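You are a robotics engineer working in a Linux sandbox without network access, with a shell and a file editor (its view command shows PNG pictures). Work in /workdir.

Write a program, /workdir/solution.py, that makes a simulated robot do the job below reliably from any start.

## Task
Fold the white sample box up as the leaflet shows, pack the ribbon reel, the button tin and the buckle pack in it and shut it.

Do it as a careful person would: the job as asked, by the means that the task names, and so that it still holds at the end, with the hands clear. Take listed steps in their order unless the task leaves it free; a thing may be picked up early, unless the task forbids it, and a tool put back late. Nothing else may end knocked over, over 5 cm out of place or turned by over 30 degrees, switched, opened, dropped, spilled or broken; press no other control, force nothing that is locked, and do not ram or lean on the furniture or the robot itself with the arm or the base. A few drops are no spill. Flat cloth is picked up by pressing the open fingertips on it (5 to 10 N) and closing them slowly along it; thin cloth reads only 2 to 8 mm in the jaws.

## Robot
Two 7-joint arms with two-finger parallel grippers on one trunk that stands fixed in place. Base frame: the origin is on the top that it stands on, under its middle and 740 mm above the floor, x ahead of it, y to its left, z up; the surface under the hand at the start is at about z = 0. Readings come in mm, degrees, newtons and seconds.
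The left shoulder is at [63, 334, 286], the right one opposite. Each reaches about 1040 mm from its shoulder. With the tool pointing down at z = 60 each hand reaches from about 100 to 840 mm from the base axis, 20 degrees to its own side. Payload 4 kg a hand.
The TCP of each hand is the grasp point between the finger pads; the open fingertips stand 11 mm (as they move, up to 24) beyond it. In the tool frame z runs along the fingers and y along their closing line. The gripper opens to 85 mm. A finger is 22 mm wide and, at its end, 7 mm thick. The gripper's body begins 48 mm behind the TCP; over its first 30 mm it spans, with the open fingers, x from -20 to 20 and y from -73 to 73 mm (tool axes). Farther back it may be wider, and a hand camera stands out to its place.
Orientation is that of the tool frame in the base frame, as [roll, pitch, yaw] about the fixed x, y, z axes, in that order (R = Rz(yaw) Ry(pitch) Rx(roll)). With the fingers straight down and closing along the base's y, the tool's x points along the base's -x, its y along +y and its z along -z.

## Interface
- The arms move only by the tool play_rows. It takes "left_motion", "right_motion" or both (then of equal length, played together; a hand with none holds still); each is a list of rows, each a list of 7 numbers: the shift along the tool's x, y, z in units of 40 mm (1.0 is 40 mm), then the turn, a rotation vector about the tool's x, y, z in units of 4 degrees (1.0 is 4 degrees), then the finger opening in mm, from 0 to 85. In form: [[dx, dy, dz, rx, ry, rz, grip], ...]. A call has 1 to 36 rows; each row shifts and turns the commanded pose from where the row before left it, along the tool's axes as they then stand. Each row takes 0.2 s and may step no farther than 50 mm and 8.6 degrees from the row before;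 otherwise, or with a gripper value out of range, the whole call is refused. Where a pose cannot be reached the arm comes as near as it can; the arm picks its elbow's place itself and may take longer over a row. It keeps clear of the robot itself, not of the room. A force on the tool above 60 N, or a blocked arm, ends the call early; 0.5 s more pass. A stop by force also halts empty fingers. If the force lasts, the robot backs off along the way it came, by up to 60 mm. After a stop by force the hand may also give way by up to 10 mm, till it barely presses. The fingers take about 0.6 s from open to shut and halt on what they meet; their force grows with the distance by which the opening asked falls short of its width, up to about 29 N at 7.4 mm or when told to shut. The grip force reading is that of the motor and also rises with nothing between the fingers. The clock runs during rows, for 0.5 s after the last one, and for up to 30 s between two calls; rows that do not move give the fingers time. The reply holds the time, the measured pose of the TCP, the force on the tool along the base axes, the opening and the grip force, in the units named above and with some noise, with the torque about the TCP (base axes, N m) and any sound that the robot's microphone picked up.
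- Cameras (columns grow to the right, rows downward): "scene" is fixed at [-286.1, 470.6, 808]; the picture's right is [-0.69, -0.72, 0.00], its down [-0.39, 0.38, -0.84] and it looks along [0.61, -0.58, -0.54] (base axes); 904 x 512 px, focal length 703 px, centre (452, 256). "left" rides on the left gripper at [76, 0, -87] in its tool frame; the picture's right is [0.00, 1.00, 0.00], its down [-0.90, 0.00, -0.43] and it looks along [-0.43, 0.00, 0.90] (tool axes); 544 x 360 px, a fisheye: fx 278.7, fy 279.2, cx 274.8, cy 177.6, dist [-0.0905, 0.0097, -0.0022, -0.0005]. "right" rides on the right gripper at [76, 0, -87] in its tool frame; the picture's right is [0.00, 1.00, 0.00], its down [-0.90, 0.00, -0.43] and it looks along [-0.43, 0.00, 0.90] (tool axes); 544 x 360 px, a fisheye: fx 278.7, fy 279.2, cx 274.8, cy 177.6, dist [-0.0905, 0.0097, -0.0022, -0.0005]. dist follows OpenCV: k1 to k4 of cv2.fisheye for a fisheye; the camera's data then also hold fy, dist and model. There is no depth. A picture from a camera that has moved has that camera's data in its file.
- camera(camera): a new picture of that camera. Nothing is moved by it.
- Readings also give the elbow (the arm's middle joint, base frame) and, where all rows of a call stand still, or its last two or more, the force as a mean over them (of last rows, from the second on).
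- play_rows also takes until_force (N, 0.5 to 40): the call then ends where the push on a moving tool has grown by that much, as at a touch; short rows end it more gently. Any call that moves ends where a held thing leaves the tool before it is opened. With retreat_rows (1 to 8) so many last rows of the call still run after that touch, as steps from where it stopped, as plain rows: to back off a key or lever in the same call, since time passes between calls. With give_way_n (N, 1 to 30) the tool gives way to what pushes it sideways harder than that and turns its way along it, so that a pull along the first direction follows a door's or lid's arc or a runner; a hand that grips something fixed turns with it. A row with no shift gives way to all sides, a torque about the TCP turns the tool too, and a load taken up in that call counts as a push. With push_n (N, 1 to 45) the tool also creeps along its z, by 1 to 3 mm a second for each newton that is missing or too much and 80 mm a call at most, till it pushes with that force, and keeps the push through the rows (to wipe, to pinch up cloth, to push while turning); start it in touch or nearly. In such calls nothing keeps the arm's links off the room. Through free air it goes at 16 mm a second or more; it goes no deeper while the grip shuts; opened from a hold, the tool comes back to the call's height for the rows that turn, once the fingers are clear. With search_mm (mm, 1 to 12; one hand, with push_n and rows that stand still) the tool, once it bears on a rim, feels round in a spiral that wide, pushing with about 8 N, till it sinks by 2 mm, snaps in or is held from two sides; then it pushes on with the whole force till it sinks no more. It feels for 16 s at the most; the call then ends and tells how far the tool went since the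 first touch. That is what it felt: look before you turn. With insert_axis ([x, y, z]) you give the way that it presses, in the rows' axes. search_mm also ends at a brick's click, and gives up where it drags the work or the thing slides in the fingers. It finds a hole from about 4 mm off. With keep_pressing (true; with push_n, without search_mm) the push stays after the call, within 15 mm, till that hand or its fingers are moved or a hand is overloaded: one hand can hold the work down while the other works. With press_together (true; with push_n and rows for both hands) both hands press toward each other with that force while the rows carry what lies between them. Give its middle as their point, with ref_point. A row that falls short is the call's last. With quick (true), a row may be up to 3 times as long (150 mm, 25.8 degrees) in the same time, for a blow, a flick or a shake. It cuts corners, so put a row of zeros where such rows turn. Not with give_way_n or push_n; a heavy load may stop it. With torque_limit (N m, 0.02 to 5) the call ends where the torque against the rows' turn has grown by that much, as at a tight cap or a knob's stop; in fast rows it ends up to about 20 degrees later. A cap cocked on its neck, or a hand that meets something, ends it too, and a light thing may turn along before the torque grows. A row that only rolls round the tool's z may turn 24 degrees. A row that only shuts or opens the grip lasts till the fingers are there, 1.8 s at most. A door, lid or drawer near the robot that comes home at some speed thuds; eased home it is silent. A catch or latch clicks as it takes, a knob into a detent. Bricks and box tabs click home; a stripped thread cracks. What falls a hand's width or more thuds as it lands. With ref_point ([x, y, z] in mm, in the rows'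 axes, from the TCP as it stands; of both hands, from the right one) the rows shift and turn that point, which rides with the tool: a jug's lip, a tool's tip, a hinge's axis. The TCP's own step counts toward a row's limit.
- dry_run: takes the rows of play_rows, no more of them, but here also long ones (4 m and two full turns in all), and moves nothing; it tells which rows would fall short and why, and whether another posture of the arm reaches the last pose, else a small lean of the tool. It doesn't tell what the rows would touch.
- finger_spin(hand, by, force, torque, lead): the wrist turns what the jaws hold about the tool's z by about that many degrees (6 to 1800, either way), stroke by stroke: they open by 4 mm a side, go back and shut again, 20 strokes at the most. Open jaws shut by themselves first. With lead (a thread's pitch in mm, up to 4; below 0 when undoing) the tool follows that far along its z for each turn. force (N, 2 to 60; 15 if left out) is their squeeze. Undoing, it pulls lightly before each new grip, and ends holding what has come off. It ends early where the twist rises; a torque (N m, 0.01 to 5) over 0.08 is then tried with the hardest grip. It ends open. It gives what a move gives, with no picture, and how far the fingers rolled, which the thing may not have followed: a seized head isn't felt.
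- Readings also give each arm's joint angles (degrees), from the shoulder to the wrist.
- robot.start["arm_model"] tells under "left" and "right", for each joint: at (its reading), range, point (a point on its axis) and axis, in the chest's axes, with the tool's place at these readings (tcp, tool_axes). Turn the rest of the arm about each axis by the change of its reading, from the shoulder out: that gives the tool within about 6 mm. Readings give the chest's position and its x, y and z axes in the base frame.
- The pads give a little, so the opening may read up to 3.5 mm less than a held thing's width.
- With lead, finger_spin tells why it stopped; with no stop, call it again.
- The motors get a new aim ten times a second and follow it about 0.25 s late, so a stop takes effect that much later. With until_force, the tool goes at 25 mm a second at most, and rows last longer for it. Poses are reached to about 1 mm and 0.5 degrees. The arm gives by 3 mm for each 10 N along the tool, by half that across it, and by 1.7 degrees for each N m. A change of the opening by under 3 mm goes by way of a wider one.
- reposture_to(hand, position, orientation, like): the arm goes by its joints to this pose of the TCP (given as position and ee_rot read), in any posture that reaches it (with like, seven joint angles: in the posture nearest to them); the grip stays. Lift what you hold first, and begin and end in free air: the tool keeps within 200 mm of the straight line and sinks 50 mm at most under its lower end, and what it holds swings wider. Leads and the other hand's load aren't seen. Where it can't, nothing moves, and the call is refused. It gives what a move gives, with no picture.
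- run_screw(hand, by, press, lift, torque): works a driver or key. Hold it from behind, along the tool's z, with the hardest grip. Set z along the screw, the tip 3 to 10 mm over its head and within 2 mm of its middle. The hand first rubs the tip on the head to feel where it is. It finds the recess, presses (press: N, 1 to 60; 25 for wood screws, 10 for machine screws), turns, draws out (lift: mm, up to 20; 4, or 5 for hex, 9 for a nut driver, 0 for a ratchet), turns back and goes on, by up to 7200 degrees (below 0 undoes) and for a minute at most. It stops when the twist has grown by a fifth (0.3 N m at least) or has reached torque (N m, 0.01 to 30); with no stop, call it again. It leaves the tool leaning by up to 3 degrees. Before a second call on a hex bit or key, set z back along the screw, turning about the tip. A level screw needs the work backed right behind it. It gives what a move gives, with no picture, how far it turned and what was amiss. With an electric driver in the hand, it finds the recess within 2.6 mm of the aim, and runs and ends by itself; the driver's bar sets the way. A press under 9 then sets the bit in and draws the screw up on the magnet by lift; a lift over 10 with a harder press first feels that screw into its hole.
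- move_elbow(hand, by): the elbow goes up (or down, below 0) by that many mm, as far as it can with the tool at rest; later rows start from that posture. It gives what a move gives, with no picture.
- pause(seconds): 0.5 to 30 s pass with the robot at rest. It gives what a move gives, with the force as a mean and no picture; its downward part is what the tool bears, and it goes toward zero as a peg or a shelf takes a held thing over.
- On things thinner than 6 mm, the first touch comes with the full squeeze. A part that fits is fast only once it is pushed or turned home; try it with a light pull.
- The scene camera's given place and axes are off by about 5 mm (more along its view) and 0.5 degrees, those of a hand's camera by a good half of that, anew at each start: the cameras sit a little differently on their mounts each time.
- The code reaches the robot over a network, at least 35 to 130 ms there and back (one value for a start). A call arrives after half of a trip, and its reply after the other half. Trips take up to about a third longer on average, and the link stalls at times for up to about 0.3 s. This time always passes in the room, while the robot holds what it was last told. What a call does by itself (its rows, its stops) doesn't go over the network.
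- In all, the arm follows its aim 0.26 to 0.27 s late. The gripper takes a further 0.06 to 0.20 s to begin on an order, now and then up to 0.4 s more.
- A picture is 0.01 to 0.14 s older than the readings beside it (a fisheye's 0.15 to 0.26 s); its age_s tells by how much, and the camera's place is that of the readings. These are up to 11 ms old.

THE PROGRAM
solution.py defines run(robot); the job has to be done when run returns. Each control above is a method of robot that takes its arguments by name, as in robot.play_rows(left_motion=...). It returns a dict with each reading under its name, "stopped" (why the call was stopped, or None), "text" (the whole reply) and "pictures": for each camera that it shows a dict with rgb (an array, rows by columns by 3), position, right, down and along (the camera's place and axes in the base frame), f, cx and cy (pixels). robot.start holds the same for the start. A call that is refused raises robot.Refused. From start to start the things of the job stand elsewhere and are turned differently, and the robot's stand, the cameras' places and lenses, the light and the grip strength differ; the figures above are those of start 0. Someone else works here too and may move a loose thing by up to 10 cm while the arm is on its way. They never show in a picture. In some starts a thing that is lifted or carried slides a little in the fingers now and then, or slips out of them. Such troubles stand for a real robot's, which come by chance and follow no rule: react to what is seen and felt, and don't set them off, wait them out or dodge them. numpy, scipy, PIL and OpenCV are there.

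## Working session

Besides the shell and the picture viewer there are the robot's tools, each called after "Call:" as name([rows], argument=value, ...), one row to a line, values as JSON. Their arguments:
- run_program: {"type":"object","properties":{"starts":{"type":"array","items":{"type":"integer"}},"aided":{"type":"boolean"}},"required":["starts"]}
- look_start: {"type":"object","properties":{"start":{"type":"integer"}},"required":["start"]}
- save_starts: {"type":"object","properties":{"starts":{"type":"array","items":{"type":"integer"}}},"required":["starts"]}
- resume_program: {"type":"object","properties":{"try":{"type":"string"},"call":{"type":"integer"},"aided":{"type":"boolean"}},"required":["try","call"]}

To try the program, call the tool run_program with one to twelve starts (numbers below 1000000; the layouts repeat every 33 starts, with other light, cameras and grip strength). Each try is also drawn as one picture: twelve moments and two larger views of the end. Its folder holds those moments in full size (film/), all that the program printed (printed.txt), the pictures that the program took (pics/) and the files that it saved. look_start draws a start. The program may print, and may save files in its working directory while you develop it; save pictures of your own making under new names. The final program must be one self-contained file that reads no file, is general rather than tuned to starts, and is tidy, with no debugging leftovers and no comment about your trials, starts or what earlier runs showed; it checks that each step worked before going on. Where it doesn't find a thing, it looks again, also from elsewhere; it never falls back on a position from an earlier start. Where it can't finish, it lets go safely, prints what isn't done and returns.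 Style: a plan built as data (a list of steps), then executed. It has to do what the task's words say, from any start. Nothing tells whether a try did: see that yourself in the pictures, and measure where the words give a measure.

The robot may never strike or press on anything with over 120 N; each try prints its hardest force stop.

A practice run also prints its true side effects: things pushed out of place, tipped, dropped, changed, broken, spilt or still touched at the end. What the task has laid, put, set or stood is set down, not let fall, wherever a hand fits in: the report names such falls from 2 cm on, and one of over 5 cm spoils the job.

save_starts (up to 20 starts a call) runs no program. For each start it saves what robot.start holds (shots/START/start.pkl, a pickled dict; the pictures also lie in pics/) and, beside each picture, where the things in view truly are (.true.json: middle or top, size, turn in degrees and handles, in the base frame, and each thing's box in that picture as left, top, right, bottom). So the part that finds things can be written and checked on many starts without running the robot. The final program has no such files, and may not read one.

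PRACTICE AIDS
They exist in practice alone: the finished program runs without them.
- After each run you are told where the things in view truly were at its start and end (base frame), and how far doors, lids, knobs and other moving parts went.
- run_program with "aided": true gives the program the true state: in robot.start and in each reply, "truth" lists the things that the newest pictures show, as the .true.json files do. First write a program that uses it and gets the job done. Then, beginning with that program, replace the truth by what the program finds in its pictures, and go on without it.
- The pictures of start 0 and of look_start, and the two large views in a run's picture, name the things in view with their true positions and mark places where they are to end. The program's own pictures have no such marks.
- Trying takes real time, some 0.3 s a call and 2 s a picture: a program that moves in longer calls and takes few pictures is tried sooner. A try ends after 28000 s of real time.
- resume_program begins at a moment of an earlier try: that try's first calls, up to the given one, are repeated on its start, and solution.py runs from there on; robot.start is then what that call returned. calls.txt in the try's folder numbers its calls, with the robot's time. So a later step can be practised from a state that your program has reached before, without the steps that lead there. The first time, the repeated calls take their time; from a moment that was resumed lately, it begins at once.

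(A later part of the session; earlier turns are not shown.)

```bash
cd /workdir; cat dev/f_job.py
```

```text
# ---------------------------------------------------------------- the job

class Moved(Exception):
    """Something is not where it was; the step has to be thought over."""


def posed(frame, run, by=np.zeros(3)):
    """Poses of a frame that lies on the table, in the base frame."""
    return [(place(frame, p) + by, spin(frame[2]) @ R, gap) for p, R, gap in run]


def way_start(frame, way):
    return posed(frame, [way.start])[0]


class Job:
    def __init__(self, robot):
        self.arms, self.sight, self.room = Arms(robot), Sight(), None
        self.angles, self.loose, self.packed = {}, {}, {}
        self.held, self.tried, self.placed, self.states = None, None, False, ()

    @property
    def box(self):
        return self.sight.box

    def run_of(self, way, *names, by=np.zeros(3)):
        return posed(self.box, [pose for name in names for pose in way.runs[name]], by)

    def toward(self, direction):
        return spin(self.box[2]) @ direction

    def obstacles(self, but=None):
        """Points of the card and of the trimmings that lie about."""
        return np.vstack([place(self.box, card_points(self.angles))]
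                         + [thing_points(name, *where) for name, where in self.loose.items() if name != but])

    # ------------------------------------------------------------ looking

    def views(self, cameras=CAMERAS):
        time.sleep(0.4)
        return [View(camera, self.arms.picture(camera), self.arms.balls()) for camera in cameras]

    def look_round(self, radius, height, rolls):
        """Views from high up, all round each hand."""
        arms, views = self.arms, []
        for hand in HANDS:
            here = arms.chart(hand)
            up = np.r_[here[:2], max(here[2], 690), here[3:]]
            arms.play(hand, arms.thin_out(hand, [here, up, vec(here[0], radius, height, 0, 0, here[5])]))
        for hand in HANDS:
            for roll in rolls if arms.chart(hand)[5] < 0 else rolls[::-1]:
                arms.play(hand, arms.thin_out(hand, [arms.chart(hand), np.r_[arms.chart(hand)[:5], roll]]))
                views += self.views([hand])
        return views + self.views(["scene"])

    def survey(self):
        """Finds the table and what is on it."""
        sight, views = self.sight, []
        for look in ((380, 750, (-120, 0, 120)), (420, 690, (-160, -60, 60, 160))):
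            views += self.look_round(*look)
            sight.learn_table_colour(views)
            table, table_score = sight.find_table(views)
            blank, blank_score = sight.find_blank(views, table)
            sight.expect_box(blank, 10)
            sight.fit(views)
            leaflet, leaflet_score = sight.find_leaflet(views, table)
            things = {name: sight.find_thing(views, name, table, 750, BOARD_HEIGHT) for name in THINGS}
            if table_score > 0.25 and min(blank_score, leaflet_score) > 0.6 and min(s for _, s in things.values()) > 0.35:
                break
        else:
            raise Trouble("the box, the leaflet or a trimming is not to be seen")
        table[2] += 180 * (cos(leaflet[2] - table[2]) < 0)
        board, _ = sight.find_board(views, np.mean([pose for pose, _ in things.values()], 0))
        self.room = sight.room = Room(table, leaflet, board, sight.find_clutter(views, table, leaflet, board))
        self.loose = {name: (pose, BOARD_HEIGHT) for name, (pose, _) in things.items()}

    def expect(self, pose, doubt, angles):
        self.sight.expect_box(pose, doubt)
        for name, angle in angles.items():
            self.sight.expect_angle(name, angle, 12 if angle < -20 else 4)

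    def fit(self, views, doubt):
        """Fits the box and its springy creases to the views.  Gives how well it fits, and the creases' angles."""
        sight = self.sight
        angles = self.angles | sight.likeliest(views, self.states)
        self.expect(self.box, doubt, angles)
        share, count = sight.fit(views)
        return share * (count > 30), angles

    def recognise(self, views, doubt, span):
        """Fits the box where it should be and, unless that fits very well, within span of there.  A poorer fit
        will do where the box seems not to have moved; with none, all stays as it was."""
        sight, fits = self.sight, []
        self.expect(self.box, doubt, self.angles)
        state, spread = sight.state.copy(), sight.spread.copy()
        for reach in (0, 15, span):
            if reach:
                sight.search(views, reach)
            share, angles = self.fit(views, 5 if reach else doubt)
            stayed = np.linalg.norm((self.box - state[:3]) * vec(1, 1, 3)) < 2 * doubt
            fits.append((share + 0.03 * (not reach), share > (0.4 if stayed else 0.52), angles, sight.state, sight.spread))
            sight.state, sight.spread = state.copy(), spread.copy()
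            if share > 0.72:
                break
        _, enough, *estimate = max(fits, key=lambda fit: fit[0])
        if enough:
            self.angles, sight.state, sight.spread = estimate
        return enough

    def locate(self, doubt=4):
        """Measures where the box is from where the hands are."""
        if not self.recognise(self.views(), doubt, 30 if self.held else 120):
            raise Trouble("the box is not to be seen as it should be")

    def confirm(self):
        """Looks at the box once more before a hand goes down to it."""
        before = self.box
        self.locate()
        if np.linalg.norm((self.box - before) * vec(1, 1, 4)) > 18:
            raise Moved

    def check(self, step, felt):
        """Looks whether the card stands as the step should leave it.  If it was felt to bend, less will do."""
        views, undone = self.views(), {name: self.angles.get(name, 0) for name in step.result}
        if self.sight.favours(views, step.result, undone) < (-0.5 if felt else 0.1):
            raise Trouble(f"the {step.name} has not stayed where it should")
        self.angles.update(step.result)
        self.recognise(views, 4, 30)

    def overview(self, middle):
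        """Views of a place from both hands, held high over it as far as they get there."""
        self.let_go()
        views = []
        for hand in HANDS:
            self.park(hand, facing=middle)
            views += self.views([hand])
        return views + self.views(["scene"])

    def find_box(self):
        for _ in range(2):
            if self.recognise(self.overview(self.box), 8, 120):
                return

    def find_thing(self, name, views, span):
        """Measures anew where a trimming lies, on the board or beside it; tells whether it was seen."""
        pose, base = self.loose[name]
        for _ in range(2):
            pose, score = self.sight.find_thing(views, name, pose, span, base)
            assumed, base = base, self.ground_at(pose)
            if score < 0.35 or base == assumed:
                break
        if score >= 0.35:
            self.loose[name] = pose, base
        return score >= 0.35

    def ground_at(self, pose):
        point = pose * vec(1, 1, 0)
        if oblong_distance(BOARD, unplace(self.room.board, point)) < 0:
            return BOARD_HEIGHT
        return CARD if oblong_distance(PANELS["floor"][3], unplace(self.box, point)) < 0 else 0.0

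    # ------------------------------------------------------------ getting about

    def go(self, hand, p, R, gap, margin=22):
        """Brings a hand to a pose through free air."""
        arms = self.arms
        route = arms.route(hand, p, R, gap, self.room, self.obstacles(arms.carried), margin)
        if route is None and not (self.held and self.held[0] != hand):
            self.park(other(hand), arm_balls(hand, [(p, R, gap)]))
            route = arms.route(hand, p, R, gap, self.room, self.obstacles(arms.carried), margin)
        if route is None:
            raise Trouble(f"there is no free path for the {hand} hand")
        if arms.play(hand, [(*pose, gap) for pose in route]):
            raise Trouble(f"the {hand} hand was stopped on its way")
        arms.raise_elbow(hand)
        arms.reach(hand, p, R, 3)

    def hover(self, hand, pose, up=90, margin=22):
        """Brings a hand as far above a pose as it gets with ease, for its camera to look."""
        p, R, gap = pose
        others = self.arms.centres(other(hand))
        ways = [Way((up - h) / 25, at=[(p + h * Z, R, gap)]) for h in np.linspace(0, up, 4)]
        free = [way.start for _, way, balls in rate(hand, ways, np.zeros(3), self.room)
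                if ball_gap(balls, ARM_RADII, others, ARM_RADII)[0] > 25]
        self.go(hand, *(free[0] if free else pose), margin)

    def park(self, hand, keep_off=np.zeros((0, 3)), facing=None):
        """Takes a hand up, out of the way of the other arm and of these balls, or to where it sees a place."""
        arms = self.arms
        here = arms.chart(hand)
        rolls = [np.clip(here[5], -120, 120)] if facing is None else (-135, -45, 45, 135)
        C = np.array(list(product(range(-160, 161, 10), (300, 380, 460, 540), (610, 700), [0], [0], rolls)))
        P, R = from_chart(hand, C)
        joints, elbow, _ = posture(hand, P, R)
        balls = arm_centres(hand, hand_centres(P, R, arms.gap[hand]), elbow)
        others = np.vstack([arms.centres(other(hand))[0], keep_off.reshape(-1, 3)])
        cost = (np.linalg.norm((C - here) * CHART_SCALE, axis=1) / 200 + shortfall(joints, 30)
                + shortfall(self.room.clearance(balls) - 25, 40) + 3 * shortfall(ball_gap(balls, ARM_RADII, others, ARM_RADII) - 30, 110))
        if facing is not None:
            cost += np.linalg.norm((P - 170 * R[:, :, 0] - facing)[:, :2], axis=1) / 25 + arms.random.uniform(0, 3, len(C))
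        for i in np.argsort(cost)[:8]:
            route = np.isfinite(cost[i]) and arms.route(hand, P[i], R[i], arms.gap[hand], self.room, self.obstacles())
            if route:
                arms.play(hand, route)
                return

    def make_room(self, hand, poses, also=np.zeros((0, 3))):
        """Parks the other hand if it is where this one has to go, or where the box will pass."""
        balls, others = arm_balls(hand, poses), self.arms.centres(other(hand))
        if ball_gap(others, ARM_RADII, balls, ARM_RADII)[0] < 60 or len(also) and ball_gap(others, ARM_RADII, also, [0])[0] < 40:
            self.park(other(hand), balls)

    def let_go(self):
        """The pressing hand aims well below the table, so it rises straight until it is free."""
        if self.held:
            hand, self.held = self.held[0], None
            p, R = self.arms.pose(hand)
            self.arms.shift(hand, 38 * Z)
            self.arms.play(hand, [(p - 45 * R[:, 2], R)])

    def come_down(self, hand, way):
        """Puts the shut fingers on the card."""
        self.hover(hand, way_start(self.box, way), 60)
        self.confirm()
        above, (p, R, _) = self.run_of(way, "down")
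        self.arms.play(hand, [above])
        self.arms.reach(hand, p + 12 * Z, R, 1.5)
        if not self.arms.touch(hand, -20 * Z) or abs(self.arms.pose(hand)[0][2] - p[2]) > 6:
            raise Trouble("the card is not felt where it should be")
        self.held = hand, way

    def hold(self, hand, way, force):
        """Presses the card down and keeps it so."""
        arms = self.arms
        if self.held == (hand, way):
            return
        self.let_go()
        self.make_room(hand, self.run_of(way, "down"))
        self.come_down(hand, way)
        for force in (force, 0.75 * force, 0.55 * force):
            blocked = arms.stay(hand, 4, push=-force * Z, keep_pressing=True)
            for _ in range(3):
                aside = arms.force(hand) * vec(1, 1, 0)
                if not blocked and np.linalg.norm(aside) > 2.5:
                    blocked = arms.shift(hand, 0.6 * aside, push=-force * Z, keep_pressing=True)
            if not blocked:
                return
        raise Trouble("the box can't be held down")

    def begin(self, step, force=38):
        """Picks the hands and a way, holds the box down and brings the working hand to the way's start."""
        _, hand, way, hold = choose(step, self.box, self.room, self.held)
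        self.hold(other(hand), hold, force)
        self.hover(hand, way_start(self.box, way))
        self.confirm()
        self.tried = way
        if not self.arms.can_follow(hand, self.run_of(way, *way.runs)):
            raise Trouble(f"the {hand} hand would fall short")
        self.arms.play(hand, [way_start(self.box, way)])
        return hand, way

    # ------------------------------------------------------------ sliding the box

    def slide(self, legs):
        arms = self.arms
        self.let_go()
        for hand, grip, path in legs:
            swept = place_each(path, raised(self.angles)[::5]).reshape(-1, 3)
            self.make_room(hand, [posed(pose, grip.runs["down"])[k] for pose in path for k in (0, 1)], swept)
            if grip.start[2] == 0:
                self.drag(hand, grip, path)
                return
            self.hover(hand, way_start(self.box, grip))
            self.confirm()
            above, at = self.run_of(grip, "down")
            arms.reach(hand, *above[:2], 1.5)
            if arms.play(hand, [at], until_force=5):
                raise Trouble("the fingers don't get round the wall")
            if not 0.8 < arms.close(hand) < 16:
                raise Trouble("the wall is not in the fingers")
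            fading = np.clip(1 - np.arange(len(path)) / min(4, len(path) - 1), 0, 1)
            path = path + fading[:, None] * (self.box - path[0])
            for part in np.array_split(path[1:], len(path) // 12 + 1):
                poses = [(*posed(pose, grip.runs["down"])[1][:2], 0) for pose in part]
                stopped = arms.play(hand, poses)
                p, R = arms.pose(hand)
                yaw = part[-1, 2] + wrap(bearing((R @ grip.R[-1].T)[:, 0]) - part[-1, 2])
                self.sight.expect_box(p * vec(1, 1, 0) - spin(yaw) @ grip.P[-1] * vec(1, 1, 0) + yaw * Z, 5)
                if stopped or np.linalg.norm(arms.force(hand)[:2]) > 10:
                    raise Trouble("the box catches on something")
            arms.set_gap(hand, 30)
            arms.shift(hand, 60 * Z)
            self.locate(6)

    def drag(self, hand, grip, path):
        """Moves the flat blank by pressing on it; it follows the finger by about three quarters."""
        self.come_down(hand, grip)
        self.arms.stay(hand, 3, push=-22 * Z)
        for move in np.diff(path, axis=0):
            self.arms.shift(hand, move / 0.77, step=10, push=-22 * Z)
        self.let_go()
        self.sight.expect_box(self.box + path[-1] - path[0], 10)
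        self.find_box()

    def next_step(self, todo):
        """The easiest of the steps that are due; where none is easy, the box is slid to a better place."""
        for step in todo:
            if step.action == "pack" and not step.ways:
                self.plan_packing(step, todo)
        for _ in range(4):
            due = [step for step in todo if step.stage == todo[0].stage]
            costs = [choose(step, self.box, self.room, self.held)[0] + 2 * step.troubles for step in due]
            step, walls = due[int(np.argmin(costs))], bool(wall_ways(self.angles))
            cost = min(costs) - 2 * step.troubles
            if walls and not self.placed:
                cost = max(choose(later, self.box, self.room, roughly=True)[0] for later in todo)
            self.placed = walls
            if cost < (5 if walls else 8):
                return step
            legs = best_slide(todo, self.box, self.angles, self.room, self.arms.random)
            if legs:
                self.slide(legs)
            elif np.isfinite(min(costs)):
                return step
        raise Trouble("the hands can't get at the box")

    # ------------------------------------------------------------ folding

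    def lift_edge(self, hand, way, inward, force):
        """Presses a fingertip against a flat panel's edge and carries it up by friction."""
        arms, inward = self.arms, self.toward(inward)
        arms.reach(hand, *self.run_of(way, "near")[-1][:2])
        arms.touch(hand, -7 * Z, 2)
        arms.shift(hand, 12 * inward - 1.2 * Z, step=5)
        for _ in range(5):
            felt = arms.force(hand)
            missing = force + felt @ inward
            if missing < 2.5 and felt[2] > 1.5:
                break
            arms.shift(hand, min(missing / 2, 5) * inward + np.clip(felt[2] - 4, -3, 6) / 3.3 * Z)
        off = arms.pose(hand)[0] - self.run_of(way, "lift")[0][0]
        arms.play(hand, self.run_of(way, "lift", by=off + 1.5 * Z)[1:])

    def let_set(self, hand, way, step, seconds=3):
        """Keeps a crease bent until it has set, then lets it spring back and looks at it."""
        felt = np.linalg.norm(self.arms.pause(hand, seconds)) > 1
        self.arms.play(hand, self.run_of(way, "away"))
        self.check(step, felt)

    def fold(self, step):
        """Bends a panel well past upright, as it springs back."""
        hand, way = self.begin(step)
        self.lift_edge(hand, way, -PANELS[step.name][2], 14)
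        self.arms.play(hand, self.run_of(way, "over"))
        self.arms.play(hand, self.run_of(way, "over")[-1:])
        self.let_set(hand, way, step, 4)

    def tuck_in(self, step):
        arms = self.arms
        hand, way = self.begin(step)
        arms.play(hand, self.run_of(way, "near", "sweep"))
        felt = np.linalg.norm(arms.pause(hand, 3)[:2]) > 0.28
        arms.play(hand, self.run_of(way, "away"))
        self.check(step, felt)

    def curl(self, step):
        """Bends the front wall's lower crease first and its top one next, so that the inner one won't take all the bend."""
        arms = self.arms
        hand, way = self.begin(step)
        for force in (14, 9, 15, 9):
            if self.angles.get("front", 0) < 12:
                self.lift_edge(hand, way, Y, force)
                self.angles["front"] = 17 * (np.linalg.norm(arms.pause(hand, 3)) > 1)
                arms.play(hand, self.run_of(way, "down"))
                self.locate()
        if self.angles["front"] < 12:
            raise Trouble("the front wall's edge keeps slipping off the finger")
        arms.play(hand, self.run_of(way, "curl")[:1] * 3 + self.run_of(way, "curl"))
        self.let_set(hand, way, step, 4)

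    def lock(self, step):
        """Rolls the inner wall over the ears and presses it home till its two tabs click into the floor."""
        arms = self.arms
        hand, way = self.begin(step)
        arms.clicks = 0
        state = "standing" if self.angles["front"] > 80 else "sprung" if self.angles["inner"] else "curled"
        stopped = arms.play(hand, self.run_of(way, state, "down"), until_force=28)
        self.angles["inner"] = 0 if stopped and state == "sprung" else 35
        if stopped or arms.play(hand, self.run_of(way, "pinch"), step=4) or arms.close(hand) > 28:
            raise Trouble("the inner wall does not go down")
        for _ in range(4):
            if arms.reply[hand + "_finger_gap"] > 11.5:
                arms.shift(hand, self.toward(-6 * Y), step=2)
        if arms.reply[hand + "_finger_gap"] > 13:
            raise Trouble("the inner wall does not go home")
        arms.set_gap(hand, 30)
        arms.shift(hand, 50 * Z)
        for pose in self.run_of(way, "top"):
            arms.play(hand, [pose] * 3)
            arms.touch(hand, -15 * Z, 3)
            arms.stay(hand, 8, push=-22 * Z)
            arms.shift(hand, 20 * Z)
            if arms.clicks > 1:
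                break
        arms.shift(hand, 40 * Z)
        self.check(step, arms.clicks > 0)

    def swing_up(self, step):
        """Bends the back wall up, with the lid."""
        arms = self.arms
        hand, way = self.begin(step, 22)
        arms.play(hand, self.run_of(way, "near"))
        arms.play(hand, self.run_of(way, "grip") * 2)
        if not 0.8 < arms.close(hand) < 8:
            raise Trouble("the lid's flap is not in the fingers")
        arms.play(hand, self.run_of(way, "swing"))
        self.let_set(hand, way, step)

    def shut(self, step):
        """One hand pushes the lid over near its hinge; the other one holds the box and leads the flap in."""
        arms = self.arms
        hand, way = self.begin(step, 20)
        arms.play(hand, self.run_of(way, "near", "up"))
        arms.play(hand, self.run_of(way, "over"))
        (helper, guide), self.held = self.held, None
        arms.play(helper, self.run_of(guide, "ready"))
        arms.play(hand, self.run_of(way, "lower"))
        arms.play(helper, self.run_of(guide, "guide"))
        for pose in self.run_of(way, "tuck"):
            arms.play(hand, [pose], until_force=10)
        arms.play(helper, self.run_of(guide, "ready")[-1:])
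        for pose in self.run_of(way, "home"):
            arms.play(hand, [pose], until_force=10)
        arms.shift(hand, 40 * Z)
        self.angles.update(back=50, lid=50)
        self.check(step, False)
        self.make_room(hand, self.run_of(way, "front"))
        p, R, _ = self.run_of(way, "front")[0]
        arms.play(hand, [(p + 40 * Z, R)])
        arms.touch(hand, -46 * Z, 2)
        proud = arms.pose(hand)[0][2] - p[2]
        arms.shift(hand, 50 * Z)
        if proud > 4:
            raise Trouble("the lid has not gone home")

    # ------------------------------------------------------------ packing

    def plan_packing(self, step, todo):
        """The ways to pack a thing, with the box and the other things as they will be by then."""
        earlier = [s for s in todo if s.stage < step.stage]
        angles = self.angles | {name: a for s in earlier for name, a in s.result.items()}
        packed = self.packed | {s.name: np.r_[SLOTS[s.name][:2], 90] for s in earlier if s.name in SLOTS}
        card = np.vstack([raised(angles)] + [thing_points(name, pose, CARD) for name, pose in packed.items()])
        around = [thing_points(name, *where) for name, where in self.loose.items() if name != step.name and name not in packed]
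        around = np.vstack([*around, place(self.box, raised(self.angles)) if not earlier else [-1000 * Z]])
        step.ways = carry_ways(step.name, *self.loose[step.name], around, card, self.room)

    def pick_up(self, hand, name, pick):
        """Gives the thing's width in the fingers."""
        arms = self.arms
        before = self.loose[name][0]
        self.make_room(hand, posed(before, pick.runs["down"]))
        self.hover(hand, way_start(before, pick), 30)
        if not self.find_thing(name, self.views([hand]), 130):
            self.seek(name)
            raise Moved
        pose = self.loose[name][0]
        pose[2] = before[2] + (pose[2] - before[2] + 90) % 180 - 90
        if np.linalg.norm((pose - before) * vec(1, 1, 1.5)) > 15:
            raise Moved
        above, (p, R, _) = posed(pose, pick.runs["down"])
        arms.play(hand, [above])
        arms.reach(hand, p + 28 * Z, R)
        if arms.play(hand, [(p, R)], until_force=4) and arms.pose(hand)[0][2] > p[2] + 4:
            raise Trouble(f"the fingers don't get round the {name}")
        width = arms.close(hand)
        if min(abs(2 * THINGS[name].max(0) - 1.5 - width)) > 5:
            raise Trouble(f"the {name} is not in the fingers")
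        arms.carried = name
        arms.shift(hand, 75 * Z, step=25)
        return width

    def seek(self, name):
        """Looks for a thing from higher up, in ever wider bounds."""
        for span in (150, 400, 800):
            if self.find_thing(name, self.overview(self.loose[name][0]), span):
                return
        raise Trouble(f"the {name} is not to be seen")

    def pack(self, step):
        arms, name = self.arms, step.name
        self.let_go()
        _, hand, way, _ = choose(step, self.box, self.room)
        step.ways = ()
        if step.troubles:
            self.seek(name)
        width = self.pick_up(hand, name, way.pick)

        def still_held():
            if arms.reply[hand + "_finger_gap"] < width - 12:
                arms.carried = None
                self.loose[name] = arms.pose(hand)[0] * vec(1, 1, 0), 0.0
                self.seek(name)
                raise Trouble(f"the {name} slipped from the fingers")
        still_held()
        self.make_room(hand, self.run_of(way, "down"))
        try:
            self.hover(hand, (*way_start(self.box, way)[:2], 0.0), 30, 40)
        finally:
            still_held()
        self.locate()
        above, (p, R, gap) = self.run_of(way, "down")
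        arms.play(hand, [above[:2]])
        arms.reach(hand, p + 22 * Z, R, 1.5)
        arms.touch(hand, -30 * Z, 2)
        still_held()
        arms.set_gap(hand, gap + 2)
        arms.carried = None
        arms.shift(hand, 90 * Z, step=25)
        self.loose[name] = np.r_[place(self.box, SLOTS[name])[:2], self.box[2] + 90], CARD
        if not self.find_thing(name, self.views([hand]), 60):
            self.seek(name)
        pose, base = self.loose[name]
        if base != CARD:
            raise Trouble(f"the {name} is not in the box")
        self.packed[name] = np.r_[unplace(self.box, pose * vec(1, 1, 0))[:2], pose[2] - self.box[2]]
        del self.loose[name]

    # ------------------------------------------------------------ the whole

    def release(self):
        """Sets down what a hand carries, and takes both hands off the box."""
        arms = self.arms
        for hand in HANDS:
            if self.held and self.held[0] == hand:
                continue
            if arms.reply[hand + "_finger_gap"] > arms.gap[hand] + 0.8:
                if arms.carried:
                    arms.touch(hand, -arms.pose(hand)[0][2] * Z, 2)
                    self.loose[arms.carried] = arms.pose(hand)[0] * vec(1, 1, 0), self.ground_at(arms.pose(hand)[0])
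                arms.set_gap(hand, min(arms.reply[hand + "_finger_gap"] + 20, 85))
            arms.shift(hand, np.clip(110 - arms.pose(hand)[0][2], 0, 80) * Z)
        arms.carried = None
        self.let_go()

    def work_through(self, todo):
        """Takes the steps off the list as they get done."""
        self.survey()
        setbacks = 0
        while todo:
            step = todo[0]
            try:
                self.tried = None
                step = self.next_step(todo)
                self.states = step.states
                getattr(self, step.action)(step)
                todo.remove(step)
            except (Moved, Trouble) as trouble:
                setbacks += 1
                step.troubles += isinstance(trouble, Trouble)
                if self.tried and isinstance(trouble, Trouble):
                    self.tried.cost += 1.5
                if step.troubles > 5 or setbacks > 30:
                    raise Trouble(str(trouble) or "things keep moving")
                self.release()
                self.find_box()


def run(robot):
    job, todo = Job(robot), make_plan()
    try:
        job.work_through(todo)
    except (Trouble, robot.Refused) as trouble:
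        print(f"Stopped: {trouble}.  Not done: {', '.join(map(str, todo))}.")
    else:
        print("The box is folded, packed and shut.")
    if job.room:
        job.release()
        for hand in HANDS:
            job.park(hand)
```

```bash
cd /workdir; cat dev/b_ways.py dev/e_plan.py
```

```text
# ---------------------------------------------------------------- ways to do a stroke

class Way:
    """One way to do a stroke: named runs of poses (p, R, gap) in the box frame, and what speaks against it."""

    def __init__(self, cost, hands=HANDS, pick=None, **runs):
        self.cost, self.hands, self.pick, self.runs = cost, hands, pick, runs
        poses = [pose for run in runs.values() for pose in run[:-1:3] + run[-1:]]
        self.start = poses[0]
        self.P, self.R, gaps = (np.array(column) for column in zip(*poses))
        self.centres = hand_centres(self.P, self.R, gaps)


class Finger:
    """The part of a hand that pushes toward a side: the pad of one finger, or the narrow side of the shut fingers."""

    def __init__(self, toward, roll, back=0, gap=0, side=0, foremost=False):
        self.gap = float(gap)
        self.R = turn(toward * side) @ turn(np.cross(toward, Z) * back) @ downward(bearing(toward) + roll)
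        ahead = toward @ self.R
        if roll % 180:
            edge = [(x, (1 if foremost else -1) * np.sign(ahead[1]) * gap / 2, tip_length(gap)) for x in (-11, 11)]
        else:
            edge = [(11 * np.sign(ahead[0]), y, tip_length(gap)) for y in (-7, 7)]
        edge = np.array(edge) @ self.R.T
        self.reach = edge.mean(0)
        self.reach[2] = edge[:, 2].min()

    def at(self, point):
        return point - self.reach, self.R, self.gap


def lowest_tip(R, gap):
    """How far the fingertips reach below the TCP."""
    return -min((R @ vec(x, y, tip_length(gap)))[2] for x in (-11, 11) for y in (-gap / 2 - 7, gap / 2 + 7))


def clear_of(ways, card, margin=4, skip=0):
    """The ways whose hand, but for its first balls, keeps off these points."""
    tree = cKDTree(card)
    return [w for w in ways if (tree.query(w.centres[:, skip:])[0] - HAND_RADII[skip:]).min() > margin]


def swung(outward, angle):
    return cos(angle) * outward + sin(angle) * Z


def on_panel(crease, outward, angle, radius):
    """A point on the back of a panel that is bent up by angle."""
    return crease + radius * swung(outward, angle) + CARD / 2 * swung(outward, angle - 90)


def hold_ways(points, leans=(0, 12, 24, 36)):
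    """Ways to press on the card with the shut fingers."""
    ways = []
    for lean in leans:
        for toward in np.arange(0, 360, 30) if lean else [0]:
            for roll in np.arange(0, 360, 45):
                R = downward(toward + roll, lean * heading(toward))
                back = lowest_tip(R, 0) * Z - R[:, 2] * vec(24, 24, 0)
                ways += [Way(lean / 20, down=[(p + back - h * R[:, 2], R, 0.0) for h in (40, 0)]) for p in points]
    return ways


def lift_runs(finger, crease, outward, width, arc):
    """Down beside a flat panel's edge, against it, and up with it; arc lists angles and how far to press in at each."""
    foot = crease * vec(1, 1, 0) + width * outward
    return dict(near=[finger.at(foot + 12 * outward + 25 * Z), finger.at(foot + 7 * outward + 4 * Z)],
                lift=[finger.at(crease + (width - by) * swung(outward, a) - CARD / 2 * Z) for a, by in [(0, 0), *arc]])


def fold_ways(name, places, up_to):
    """Ways to lift a flat panel by its edge and to bend it over."""
    _, middle, outward, outline = PANELS[name]
    width = ((outline - middle[:2]) @ outward[:2]).max()
    ways = []
    for shift, roll in product(places, (90, -90)):
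        crease = middle + CARD / 2 * Z + shift * np.cross(Z, outward)
        wide, narrow = Finger(-outward, roll, 4.5, 60), Finger(-outward, roll, 10, 36)
        over = [wide.at(crease + (width - 2) * cos(42) * part * outward + (width - 14) * Z) for part in (0.65, 0.25)]
        over += [narrow.at(on_panel(crease, outward, a, width - 11)) for a in np.r_[95:up_to - 4:10, up_to]]
        away = over[-2:1:-2] + [(over[2][0] + 30 * Z + 10 * outward, *over[2][1:])]
        ways.append(Way(0, **lift_runs(wide, crease, outward, width, [(14, 0.7), (28, 1.3), (42, 2)]), over=over, away=away))
    return ways


def ear_ways(name):
    """Ways to sweep an ear of a standing side round to the inside."""
    side, _, end, _ = PANELS[name]
    outward = PANELS[side][2]
    hinge = (HALF_W - 0.7) * outward + EAR_Y * end
    angles = np.r_[-60:148:15, 148, 123, 98, 80, 65]
    heights = np.r_[np.interp(angles[:-4], (0, 60, 110, 148), (12, 14, 28, 17)), 12, 10, 8, 7]
    ways = []
    for yaw in np.arange(0, 360, 45):
        R = downward(yaw)
        corners = np.array([(x, y, 0) for x in (-11, 11) for y in (-9, 9)]) @ R.T
        sweep = []
        for a, height, radius in zip(angles, heights, np.interp(angles, (60, 105), (45, 38))):
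            lengthwise, ahead = cos(a) * end - sin(a) * outward, -cos(a) * outward - sin(a) * end
            point = hinge + radius * lengthwise - (CARD / 2 + (corners @ ahead).max()) * ahead
            sweep.append((point + (height + 24) * Z, R, 0.0))
        near = [(sweep[0][0] + 8 * outward - 10 * end + h * Z, R, 0.0) for h in (50, 0)]
        ways.append(Way(0, near=near, sweep=sweep[:-4], away=sweep[-4:] + [(sweep[-1][0] + 60 * Z, R, 0.0)]))
    return ways


def front_run(x, roll, points, foremost=True):
    """Poses in which a pad is at points (y, z, lean back, gap) before or behind the front wall."""
    return [Finger(Y, roll, back, gap, foremost=foremost).at(vec(x, y, z)) for y, z, back, gap in points]


def curl_ways():
    """Ways to lift the front wall by its far edge, to stand it up against the ears and to bend its top over them."""
    ways = []
    for x, roll in product((0, -20, 20), (90, -90)):
        def run(back, gap, *points):
            return front_run(x, roll, [(y, z, back, gap) for y, z in points], False)
        ways.append(Way(
            abs(x) / 20, above=run(4.5, 60, (-209, 100)),
            **lift_runs(Finger(Y, roll, 4.5, 60), vec(x, -HALF_D, CARD / 2), -Y, -HALF_D - INNER_END,
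                        [(6, 0.6), (12, 1.2), (19, 1.9), (25, 2.5), (31, 3), (37, 3.5), (44, 2), (50, 0)]),
            down=run(4.5, 60, (-184, 57), (-209, 46), (-209, 130)),
            curl=run(10, 0, (-225, 100), (-215, 6), (-194, 6), (-188, 23), (-179, 40), (-167, 56), (-154, 71), (-138, 83),
                     (-118, 89), (-96, 92), (-72, 91), (-60, 82), (-53, 69), (-50, 55), (-50, 48)),
            away=run(10, 0, (-53, 69), (-72, 93), (-108, 115), (-150, 130))))
    return ways


def lock_ways():
    """Ways to roll the inner wall down between the fingers, to pinch it home by its very edge and to press its
    tabs in.  The runs that lead to the pinch start from a wall that is curled, that has sprung open again, or that stands."""
    ways = []
    for x, roll in product((0, -20, 20), (90, -90)):
        def run(*points, foremost=True):
            return front_run(x, roll, points, foremost)
        ways.append(Way(
            abs(x) / 20,
            curled=run((-150, 115, 10, 50), (-135, 80, 10, 50), (-112, 84, 12, 50), (-94, 87, 15, 50), (-72, 86, 20, 50),
                       (-58, 78, 20, 50), (-49, 68, 20, 50), (-45, 56, 20, 50), (-46, 46, 18, 46), (-49, 36, 14, 42),
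                       (-51, 24, 9, 39)),
            sprung=run((-140, 90, 25, 46), (-128, 40, 25, 46), (-108, 44, 25, 46), (-90, 46, 22, 46), (-88, 44, 8, 42),
                       (-88, 32, 0, 36), (-88, 20, 0, 36), foremost=False),
            standing=run((-53, 80, 0, 36), (-53, 20, 0, 36)),
            down=run((-53, 13, 4, 36), (-53, 2, 2, 36)),
            pinch=run(*[(gap - 89.5, 3, 2, gap) for gap in (30, 24, 18, 12)], (-84, 3, 2, 0)),
            top=[front_run(at, roll, [(-79, 64, 0, 0)])[0] for at in (x, -45, 45)]))
    return ways


BACK_CREASE, LID_HINGE = vec(0, HALF_D, CARD / 2), vec(0, HALF_D, CARD / 2 + WALL)
LID_LENGTH = FLAP_Y - LID_Y


def swing_ways():
    """Ways to take the lid by its flap and to swing it up.  The pull keeps the lid's own crease straight, and
    the hand tilts along so that the flap keeps its bend."""
    ways = []
    for x, yaw, side, most in product((0, -40, 40), (0, 180), (0, -20, 20), (42, 32, 22)):
        def arc(angles, gap, by=np.zeros(3)):
            tilts = turn(np.outer(np.minimum(angles, most), X))
            return [(BACK_CREASE + x * X + (WALL + LID_LENGTH + 1.5) * swung(Y, a) + by + 16 * tilt[:, 2] - 24 * R[:, 2], R, float(gap))
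                    for a, tilt, R in zip(angles, tilts, tilts @ downward(yaw, side * X))]
        ways.append(Way(abs(side) / 20 + (42 - most) / 7, near=arc([0], 60, vec(0, 5, 130)) + arc([0], 60, 5 * Y), grip=arc([0], 0),
                        swing=arc(np.linspace(7, 66, 10), 0), away=arc((55, 45), 0) + arc([45] * 5, 60) + arc([45], 60, 50 * Z)))
    return ways


def push_ways():
    """Ways to get behind the open lid and to push it over.  The hand leans back to get down to the back wall
    as soon as it can, for that has to stand before the lid bends."""
    ways = []
    for x, roll, side, lean in product((0, -45, 45), (0, 180), (0, -20, 20), (40, 30, 20)):
        def finger(angle):
            return Finger(-Y, roll, np.interp(angle, (10, 50, 100, 140), (10, lean, lean, 10)), side=side)

        def behind(angle, by=-3 * Y):
            end = BACK_CREASE + x * X + (WALL + LID_LENGTH + CARD / 2) * swung(Y, angle)
            return finger(angle).at(end + np.interp(angle, (10, 30), (24, 34)) * unit(finger(angle).R[:, 2] * vec(0, 1, 1)) + by)

        def on_lid(*points):
            return [finger(a).at(on_panel(BACK_CREASE + x * X + WALL * swung(Y, min(a, 90)), Y, a, radius)) for a, radius in points]
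        level = 90 - lean
        free = level + (42 if finger(0).R[1, 0] < 0 else 25)
        up = [behind(a) for a in np.linspace(10, level - 3, 6)] + on_lid((level + 4, 120), (level + 11, 70), (free, 66))
        ways.append(Way(
            (abs(side) + free - 75) / 20, near=[behind(10, vec(0, 25, 110)), behind(10, vec(0, 25, 0))],
            up=up + on_lid((min(free + 4, 90), 25), (min(free + 8, 90), -8), (90, -8), (92, 20), (100, 40)),
            over=on_lid(*[(a, 43) for a in (110, 120, 130, 138, 145)]), lower=on_lid((152, 44), (158, 45)),
            tuck=on_lid((163, 46), (167, 46), (171, 46)), home=on_lid((176, 46), (181, 46)), front=on_lid((180, 130))))
    return ways


def guide_ways():
    """Ways to hold the box by the top of its front wall, and then to set the fingers' side just beyond that
    wall's inner edge, where it leads the flap in as a shoehorn would."""
    ways = []
    for x, roll, back, side in product((0, -35, 35), (0, 180), (25, 35), (0, -20, 20)):
        R, finger = Finger(Y, roll, back, side=side).R, Finger(Y, roll, 8, side=side)
        hold = vec(x, -83, WALL + CARD + lowest_tip(R, 0)) - R[:, 2] * vec(24, 24, 0)
        ways.append(Way((back - 25 + abs(side)) / 20, down=[(hold - h * R[:, 2], R, 0.0) for h in (40, 0)],
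                        ready=[(hold + by, R, 0.0) for by in (vec(0, -2, 12), vec(0, -30, 25))] + [finger.at(vec(x, -125, 70))],
                        guide=[finger.at(vec(x, y, z)) for y, z in ((-105, 72), (-92, 69), (-82, 65), (-73, 61))]))
    return ways


def grip_way(middle, yaw, lean, gap, cost=0.0, **options):
    """Down round a low thing whose underside is at middle; the tool leans about its closing line."""
    R = downward(yaw, lean * heading(yaw))
    p = middle + 16 * Z
    p = p + R[:, 2] * (middle[2] + 3 + lowest_tip(R, gap - 16) - p[2]) / R[2, 2]
    return Way(cost, down=[(p + 70 * Z, R, float(gap)), (p, R, float(gap))], **options)


def wall_ways(angles):
    """Ways to take the box by a standing wall."""
    ways = []
    for name in ("left side", "right side", "front"):
        _, middle, outward, _ = PANELS[name]
        lengthwise = np.cross(Z, outward)
        for shift, roll, lean in product((0, -45, 45), (0, 180), (0, -25, 25)) if angles.get(name, 0) > 70 else ():
            R = downward(bearing(lengthwise) + roll, lean * lengthwise)
            p = middle - 3.4 * outward * (name == "front") + shift * lengthwise + 28 * Z - 24 * R[:, 2]
            ways.append(Way(abs(lean) / 25 + abs(shift) / 90, down=[(p + 55 * Z, R, 30.0), (p, R, 30.0)]))
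    return ways


# ---------------------------------------------------------------- the plan

class Step:
    """What is done to which part, the ways for the working hand and for the one that holds the box down,
    the creases' angles on the way, the angles afterwards and those that the card may spring back to."""

    def __init__(self, stage, action, name, ways=(), holds=(), through=(), result=(), states=()):
        self.stage, self.action, self.name = stage, action, name
        self.ways, self.holds, self.through, self.result, self.states = ways, holds, through, dict(result), states
        self.swept, self.troubles = np.zeros((0, 3)), 0

    def __str__(self):
        return f"{self.action.replace('_', ' ')}: {self.name}"


def raised(angles, variants=({},)):
    """The card that stands off the table in any of some variants of the creases' angles."""
    card = np.vstack([card_points({**angles, **variant}) for variant in variants])
    return card[card[:, 2] > 8]


def make_plan():
    """The steps in order.  Those of one stage may be taken in any order."""
    def holds(*points):
        return hold_ways([vec(x, y, CARD) for x, y in points])

    def bending(name, *angles):
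        return [{name: a} for a in angles]

    def square(*names):
        return dict.fromkeys(names, 90)

    floor = holds((0, 0), (0, 50), (0, -50), (-45, 0), (45, 0))
    rear = holds((0, 50), (-40, 50), (40, 50))
    lid = holds((0, 220), (0, 170), (0, 265), (-45, 220), (45, 220))
    wall_top = guide_ways()
    ears = [name for name in PANELS if "ear" in name]
    rolling = [dict(front=a, top=15, inner=10) for a in (0, 25, 50, 80)]
    front_states = bending("front", 0, 8, 16, 24, 32, 41, 50, 60) + [square("front", "top", "inner")]
    lid_states = [dict(back=b, lid=l) for b in range(0, 89, 8) for l in range(-8, b + 9, 8)]
    plan = [
        *(Step(1, "fold", f"{s} side", fold_ways(f"{s} side", (0, -40, 40), 161), floor,
               bending(f"{s} side", 30, 60, 90, 115, 140, 165), {f"{s} side": 92, f"{s} front ear": -42, f"{s} back ear": -42})
          for s in HANDS),
        *(Step(2, "tuck_in", ear, ear_ways(ear), floor, bending(ear, -42, 0, 45, 90), {ear: 84}) for ear in ears),
        Step(3, "curl", "front", curl_ways(), rear, rolling, dict(front=50, top=53, inner=0), front_states),
        Step(4, "lock", "front", lock_ways(), rear, rolling,
             square("front", "top", "inner", "left side", "right side", "left front ear", "right front ear"), front_states),
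        *(Step(5, "fold", f"{s} wing", fold_ways(f"{s} wing", (0, -25, 25), 170), lid,
               bending(f"{s} wing", 30, 60, 90, 115, 140, 165), {f"{s} wing": 96}) for s in HANDS),
        Step(5, "fold", "flap", fold_ways("flap", (0, -40, 40), 170), lid, bending("flap", 30, 60, 90, 115, 140, 165), {"flap": 96}),
        Step(6, "swing_up", "back", swing_ways(), holds(*product((0, -45, 45), (-35, -10))),
             bending("back", 17, 34, 51, 68), dict(back=17, lid=0, flap=80), lid_states),
        *(Step(7 + i, "pack", name, states=lid_states) for i, name in enumerate(THINGS)),
        Step(10, "shut", "lid", push_ways(), wall_top, bending("back", 40, 65) + [dict(back=90, lid=a, flap=68) for a in (0, 20, 35, 52)],
             square("back", "lid", "flap", "left wing", "right wing", "left back ear", "right back ear"), lid_states),
    ]
    for step in plan:
        angles = {name: a for s in plan if s.stage <= step.stage and s is not step for name, a in s.result.items()}
        if step.through:
            states = np.array([card_points({**angles, **variant}, BORDERS) for variant in step.through])
            step.swept = states[(np.ptp(states, axis=0).max(1) > 5) & (states[..., 2] > 8)]
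            step.holds = clear_of(step.holds, raised(angles, step.through), 4, FINGER_BALLS * (step.holds is wall_top))
    return plan


# ---------------------------------------------------------------- choosing hands, ways and the box's place

def shortfall(value, wanted):
    """What it costs to have less room than wanted; with none at all it can't be done."""
    return np.where(value > 0, 4 * np.clip(1 - value / wanted, 0, 1) ** 2, np.inf)


def rate(hand, ways, pose, room, skip=0):
    """For a hand and the ways' frame at pose: (cost, way, balls of the arm) of those that can be done, best first."""
    ways = [way for way in ways if hand in way.hands]
    if not ways:
        return []
    sizes = np.array([len(way.P) for way in ways])
    joints, elbow, _ = posture(hand, place(pose, np.vstack([w.P for w in ways])), spin(pose[2]) @ np.vstack([w.R for w in ways]))
    cost = vec(*[w.cost for w in ways]) + shortfall(np.minimum.reduceat(joints, sizes.cumsum() - sizes), 30)
    live = np.isfinite(cost)
    if not live.any():
        return []
    ways, elbow, sizes = [w for w, ok in zip(ways, live) if ok], elbow[live.repeat(sizes)], sizes[live]
    balls = arm_centres(hand, place(pose, np.vstack([w.centres for w in ways])), elbow)
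    footing = np.where(balls[:, :2, 2] < 16, room.on_table(balls[:, :2]) + 5, np.inf).min(1)
    margins = np.minimum(room.clearance(balls, skip), footing) - 10
    cost = cost[live] + shortfall(np.minimum.reduceat(margins, sizes.cumsum() - sizes), 30)
    rated = zip(cost, ways, np.split(balls, sizes.cumsum()[:-1]))
    return sorted((entry for entry in rated if np.isfinite(entry[0])), key=lambda entry: entry[0])


def choose(step, pose, room, held=None, roughly=False):
    """The cheapest (cost, working hand, way, hold) for a step; held = (hand, hold) costs less, as it is there."""
    best = (np.inf, None, None, None)
    if (room.look_up(room.space, place(pose, step.swept)) < 4).any():
        return best
    for hand in HANDS:
        strokes = rate(hand, step.ways, pose, room)[:4 if roughly else None]
        if not strokes or strokes[0][0] >= best[0]:
            continue
        if not step.holds:
            best = (strokes[0][0], hand, strokes[0][1], None)
            continue
        holds = rate(other(hand), step.holds[::len(step.holds) // 90 + 1 if roughly else 1], pose, room)
        if held and held[0] != hand and held[1] in step.holds:
            holds += [(-3, hold, balls) for _, hold, balls in rate(held[0], [held[1]], pose, room)]
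        hold_costs, hold_balls = vec(*[h[0] for h in holds]), np.array([h[2][-1] for h in holds])
        for cost, way, balls in strokes:
            hopeful = np.flatnonzero(cost + hold_costs < best[0])
            for some in np.array_split(hopeful, len(hopeful) // 20 + 1):
                some = some[cost + hold_costs[some] < best[0]]
                if len(some):
                    total = cost + hold_costs[some] + shortfall(ball_gap(hold_balls[some], ARM_RADII, balls, ARM_RADII) - 25, 30)
                    if total.min() < best[0]:
                        best = (total.min(), hand, way, holds[some[total.argmin()]][1])
    return best


def worth(steps, pose, room):
    """What is gained with the box at pose: by the next steps that can be done there, and a little by later ones."""
    gain, last_stage = 0.0, np.inf
    for step in steps:
        if step.stage > last_stage and gain == 0:
            break
        cost = choose(step, pose, room, roughly=True)[0]
        gain += max(GAIN - cost, 0) * (1 if step.stage <= last_stage else 0.3)
        if cost >= GAIN:
            last_stage = min(last_stage, step.stage)
    return gain


GAIN = 10.0
GRID_STEP, GRID_CELLS = vec(20, 20, 5), np.array([26, 26, 36])
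BORNE = np.c_[np.vstack([oblong(150, 130), [(0, 150)]]), np.zeros(5)]


def slides(pose, angles, room, turning):
    """The poses that the box can be slid to, the effort of each and the index of the pose before it."""
    cells = GRID_CELLS * (1, 1, turning)
    shape = 2 * cells + 1
    poses = pose + (np.indices(shape).reshape(3, -1).T - cells) * GRID_STEP
    start = len(poses) // 2
    card = np.vstack([np.unique(np.round(card_points(angles, BORDERS) / 3) * 3, axis=0), np.c_[oblong(70, 70), [10] * 4]])
    margin = room.on_table(place_each(poses, BORNE)).min(1)
    for some in np.array_split(np.r_[start, np.flatnonzero(margin > 0)], 40):
        margin[some] = np.minimum(margin[some], room.card_clearance(poses[some], card))
    away = np.linalg.norm((poses - pose) / GRID_STEP, axis=1)
    free = margin > np.minimum(8, margin[start] - 3 + 2 * away)
    effort = 1 + 4 * np.clip(1 - margin / 35, 0, 2) ** 2
    index = np.pad(np.where(free, np.arange(len(poses)), -1).reshape(shape), 1, constant_values=-1)
    graph = sparse.csr_matrix((len(poses), len(poses)))
    for move in list(product((-1, 0, 1), repeat=3))[:13]:
        a, b = index.ravel(), np.roll(index, move, (0, 1, 2)).ravel()
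        a, b = a[(a >= 0) & (b >= 0)], b[(a >= 0) & (b >= 0)]
        graph += sparse.csr_matrix(((effort[a] + effort[b]) / 2 * np.linalg.norm(move), (a, b)), graph.shape)
    return poses, *dijkstra(graph, directed=False, indices=start, return_predecessors=True)


def best_slide(steps, pose, angles, room, random):
    """The legs by which to slide the box to the best place for the next steps; or None, if it is best left.
    With no wall to take it by, it is dragged just so far that one can be put up."""
    grips = wall_ways(angles)
    poses, effort, before = slides(pose, angles, room, bool(grips))
    within = np.flatnonzero(np.isfinite(effort))
    tree, values = cKDTree(poses[within] / GRID_STEP), {}

    def value(at, bother):
        gain = worth(steps, at, room) if grips else max(worth([step], at, room) for step in steps[:2])
        return gain - bother if gain > 0 else -np.inf

    def weigh(nodes):
        values.update({n: value(poses[n], 4 + effort[n] / 12 if grips else 1 + effort[n] / 3) for n in set(nodes) - set(values)})

    def best_nodes(count):
        return sorted(values, key=values.get, reverse=True)[:count]

    likely = 1 / (effort[within] + 10)
    for _ in range(4):
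        weigh(random.choice(within, 300, p=likely / likely.sum()))
        if np.isfinite(max(values.values())):
            break
    for spread in (4, 3, 2, 1.5, 1):
        around = poses[best_nodes(5)].repeat(7, 0) / GRID_STEP
        weigh(within[tree.query(around + spread * random.normal(size=around.shape))[1]])
    staying = value(pose, 0)
    grips = grips or hold_ways([vec(x, y, CARD) for x, y in product((0, -40, 40), (70, 30, 0))], (0, 12))
    for node in best_nodes(25):
        path = [node]
        while before[path[-1]] >= 0:
            path.append(before[path[-1]])
        path = poses[path[::-1]]
        path[1:-1] = (path[:-2] + 2 * path[1:-1] + path[2:]) / 4
        legs = values[node] > staying and cut_up(path, grips, angles, room)
        if legs:
            return legs
    return None


def cut_up(path, grips, angles, room):
    """Cuts a path of the box into legs (hand, grip, poses of the box), each as long as one grip lasts."""
    grips = clear_of(grips, card_points(angles), 3, 6)
    costs = {}
    for hand, grip in product(HANDS, grips):
        P, R = place_each(path, grip.P[-1:])[:, 0], spin(path[:, 2]) @ grip.R[-1]
        joints, elbow, _ = posture(hand, P, R)
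        margin = room.clearance(arm_centres(hand, place_each(path, grip.centres[-1]), elbow)) - 10
        costs[hand, grip] = grip.cost + shortfall(joints - 8, 30) + shortfall(margin, 30)
    legs, at = [], 0
    while at < len(path) - 1:
        def gain(key):
            worst = np.maximum.accumulate(costs[key][at:])
            gains = np.arange(len(worst)) + 5 * (np.arange(len(worst)) == len(worst) - 1) - 2 * worst
            return gains[1:].max(), at + 1 + gains[1:].argmax()
        key = max(costs, key=gain)
        value, end = gain(key)
        if not np.isfinite(value):
            return None
        legs.append((*key, path[at:end + 1]))
        at = end
    return legs


SLOTS = {"ribbon reel": vec(-44, -9, CARD), "button tin": vec(44, -9, CARD), "buckle pack": vec(0, 40, CARD)}


def carry_ways(name, thing, base, around, card, room):
    """Ways to set a thing down in the box, each with a way to pick it up, in its own frame, at the same lean.
    around are points of the base frame and card points of the box frame to keep clear of."""
    half = THINGS[name].max(0)
    round_ = len(THINGS[name]) > 4
    ways = []
    for hand, lean, across in product(HANDS, (0, -18, 18, -34, 34), (0,) if round_ else (0, 1)):
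        gap = min(2 * half[across] + 24, 85)
        yaws = np.arange(0, 360, 15) if round_ else vec(90, 270) + 90 * across
        picks = [grip_way(base * Z, yaw, lean, gap, abs(lean) / 12 + 2.5 * across) for yaw in yaws]
        for cost, pick, _ in rate(hand, clear_of(picks, unplace(thing, around), 2), thing, room, 6)[:1]:
            ways += [grip_way(SLOTS[name], yaw, lean, 2 * half[across] + 8, cost + abs(sin(yaw)) * round_, hands=[hand], pick=pick)
                     for yaw in (np.arange(0, 360, 45) if round_ else vec(0, 180) + 90 * across)]
    return clear_of(ways, card, 2)


def thing_points(name, pose, base):
    outline = THINGS[name]
    rim = np.vstack([along([*a, 0], [*b, 0], 6) for a, b in zip(outline, np.roll(outline, -1, 0))])
    return place(pose, np.vstack([rim + (base + h) * Z for h in (6, THING_HEIGHT)]))
```

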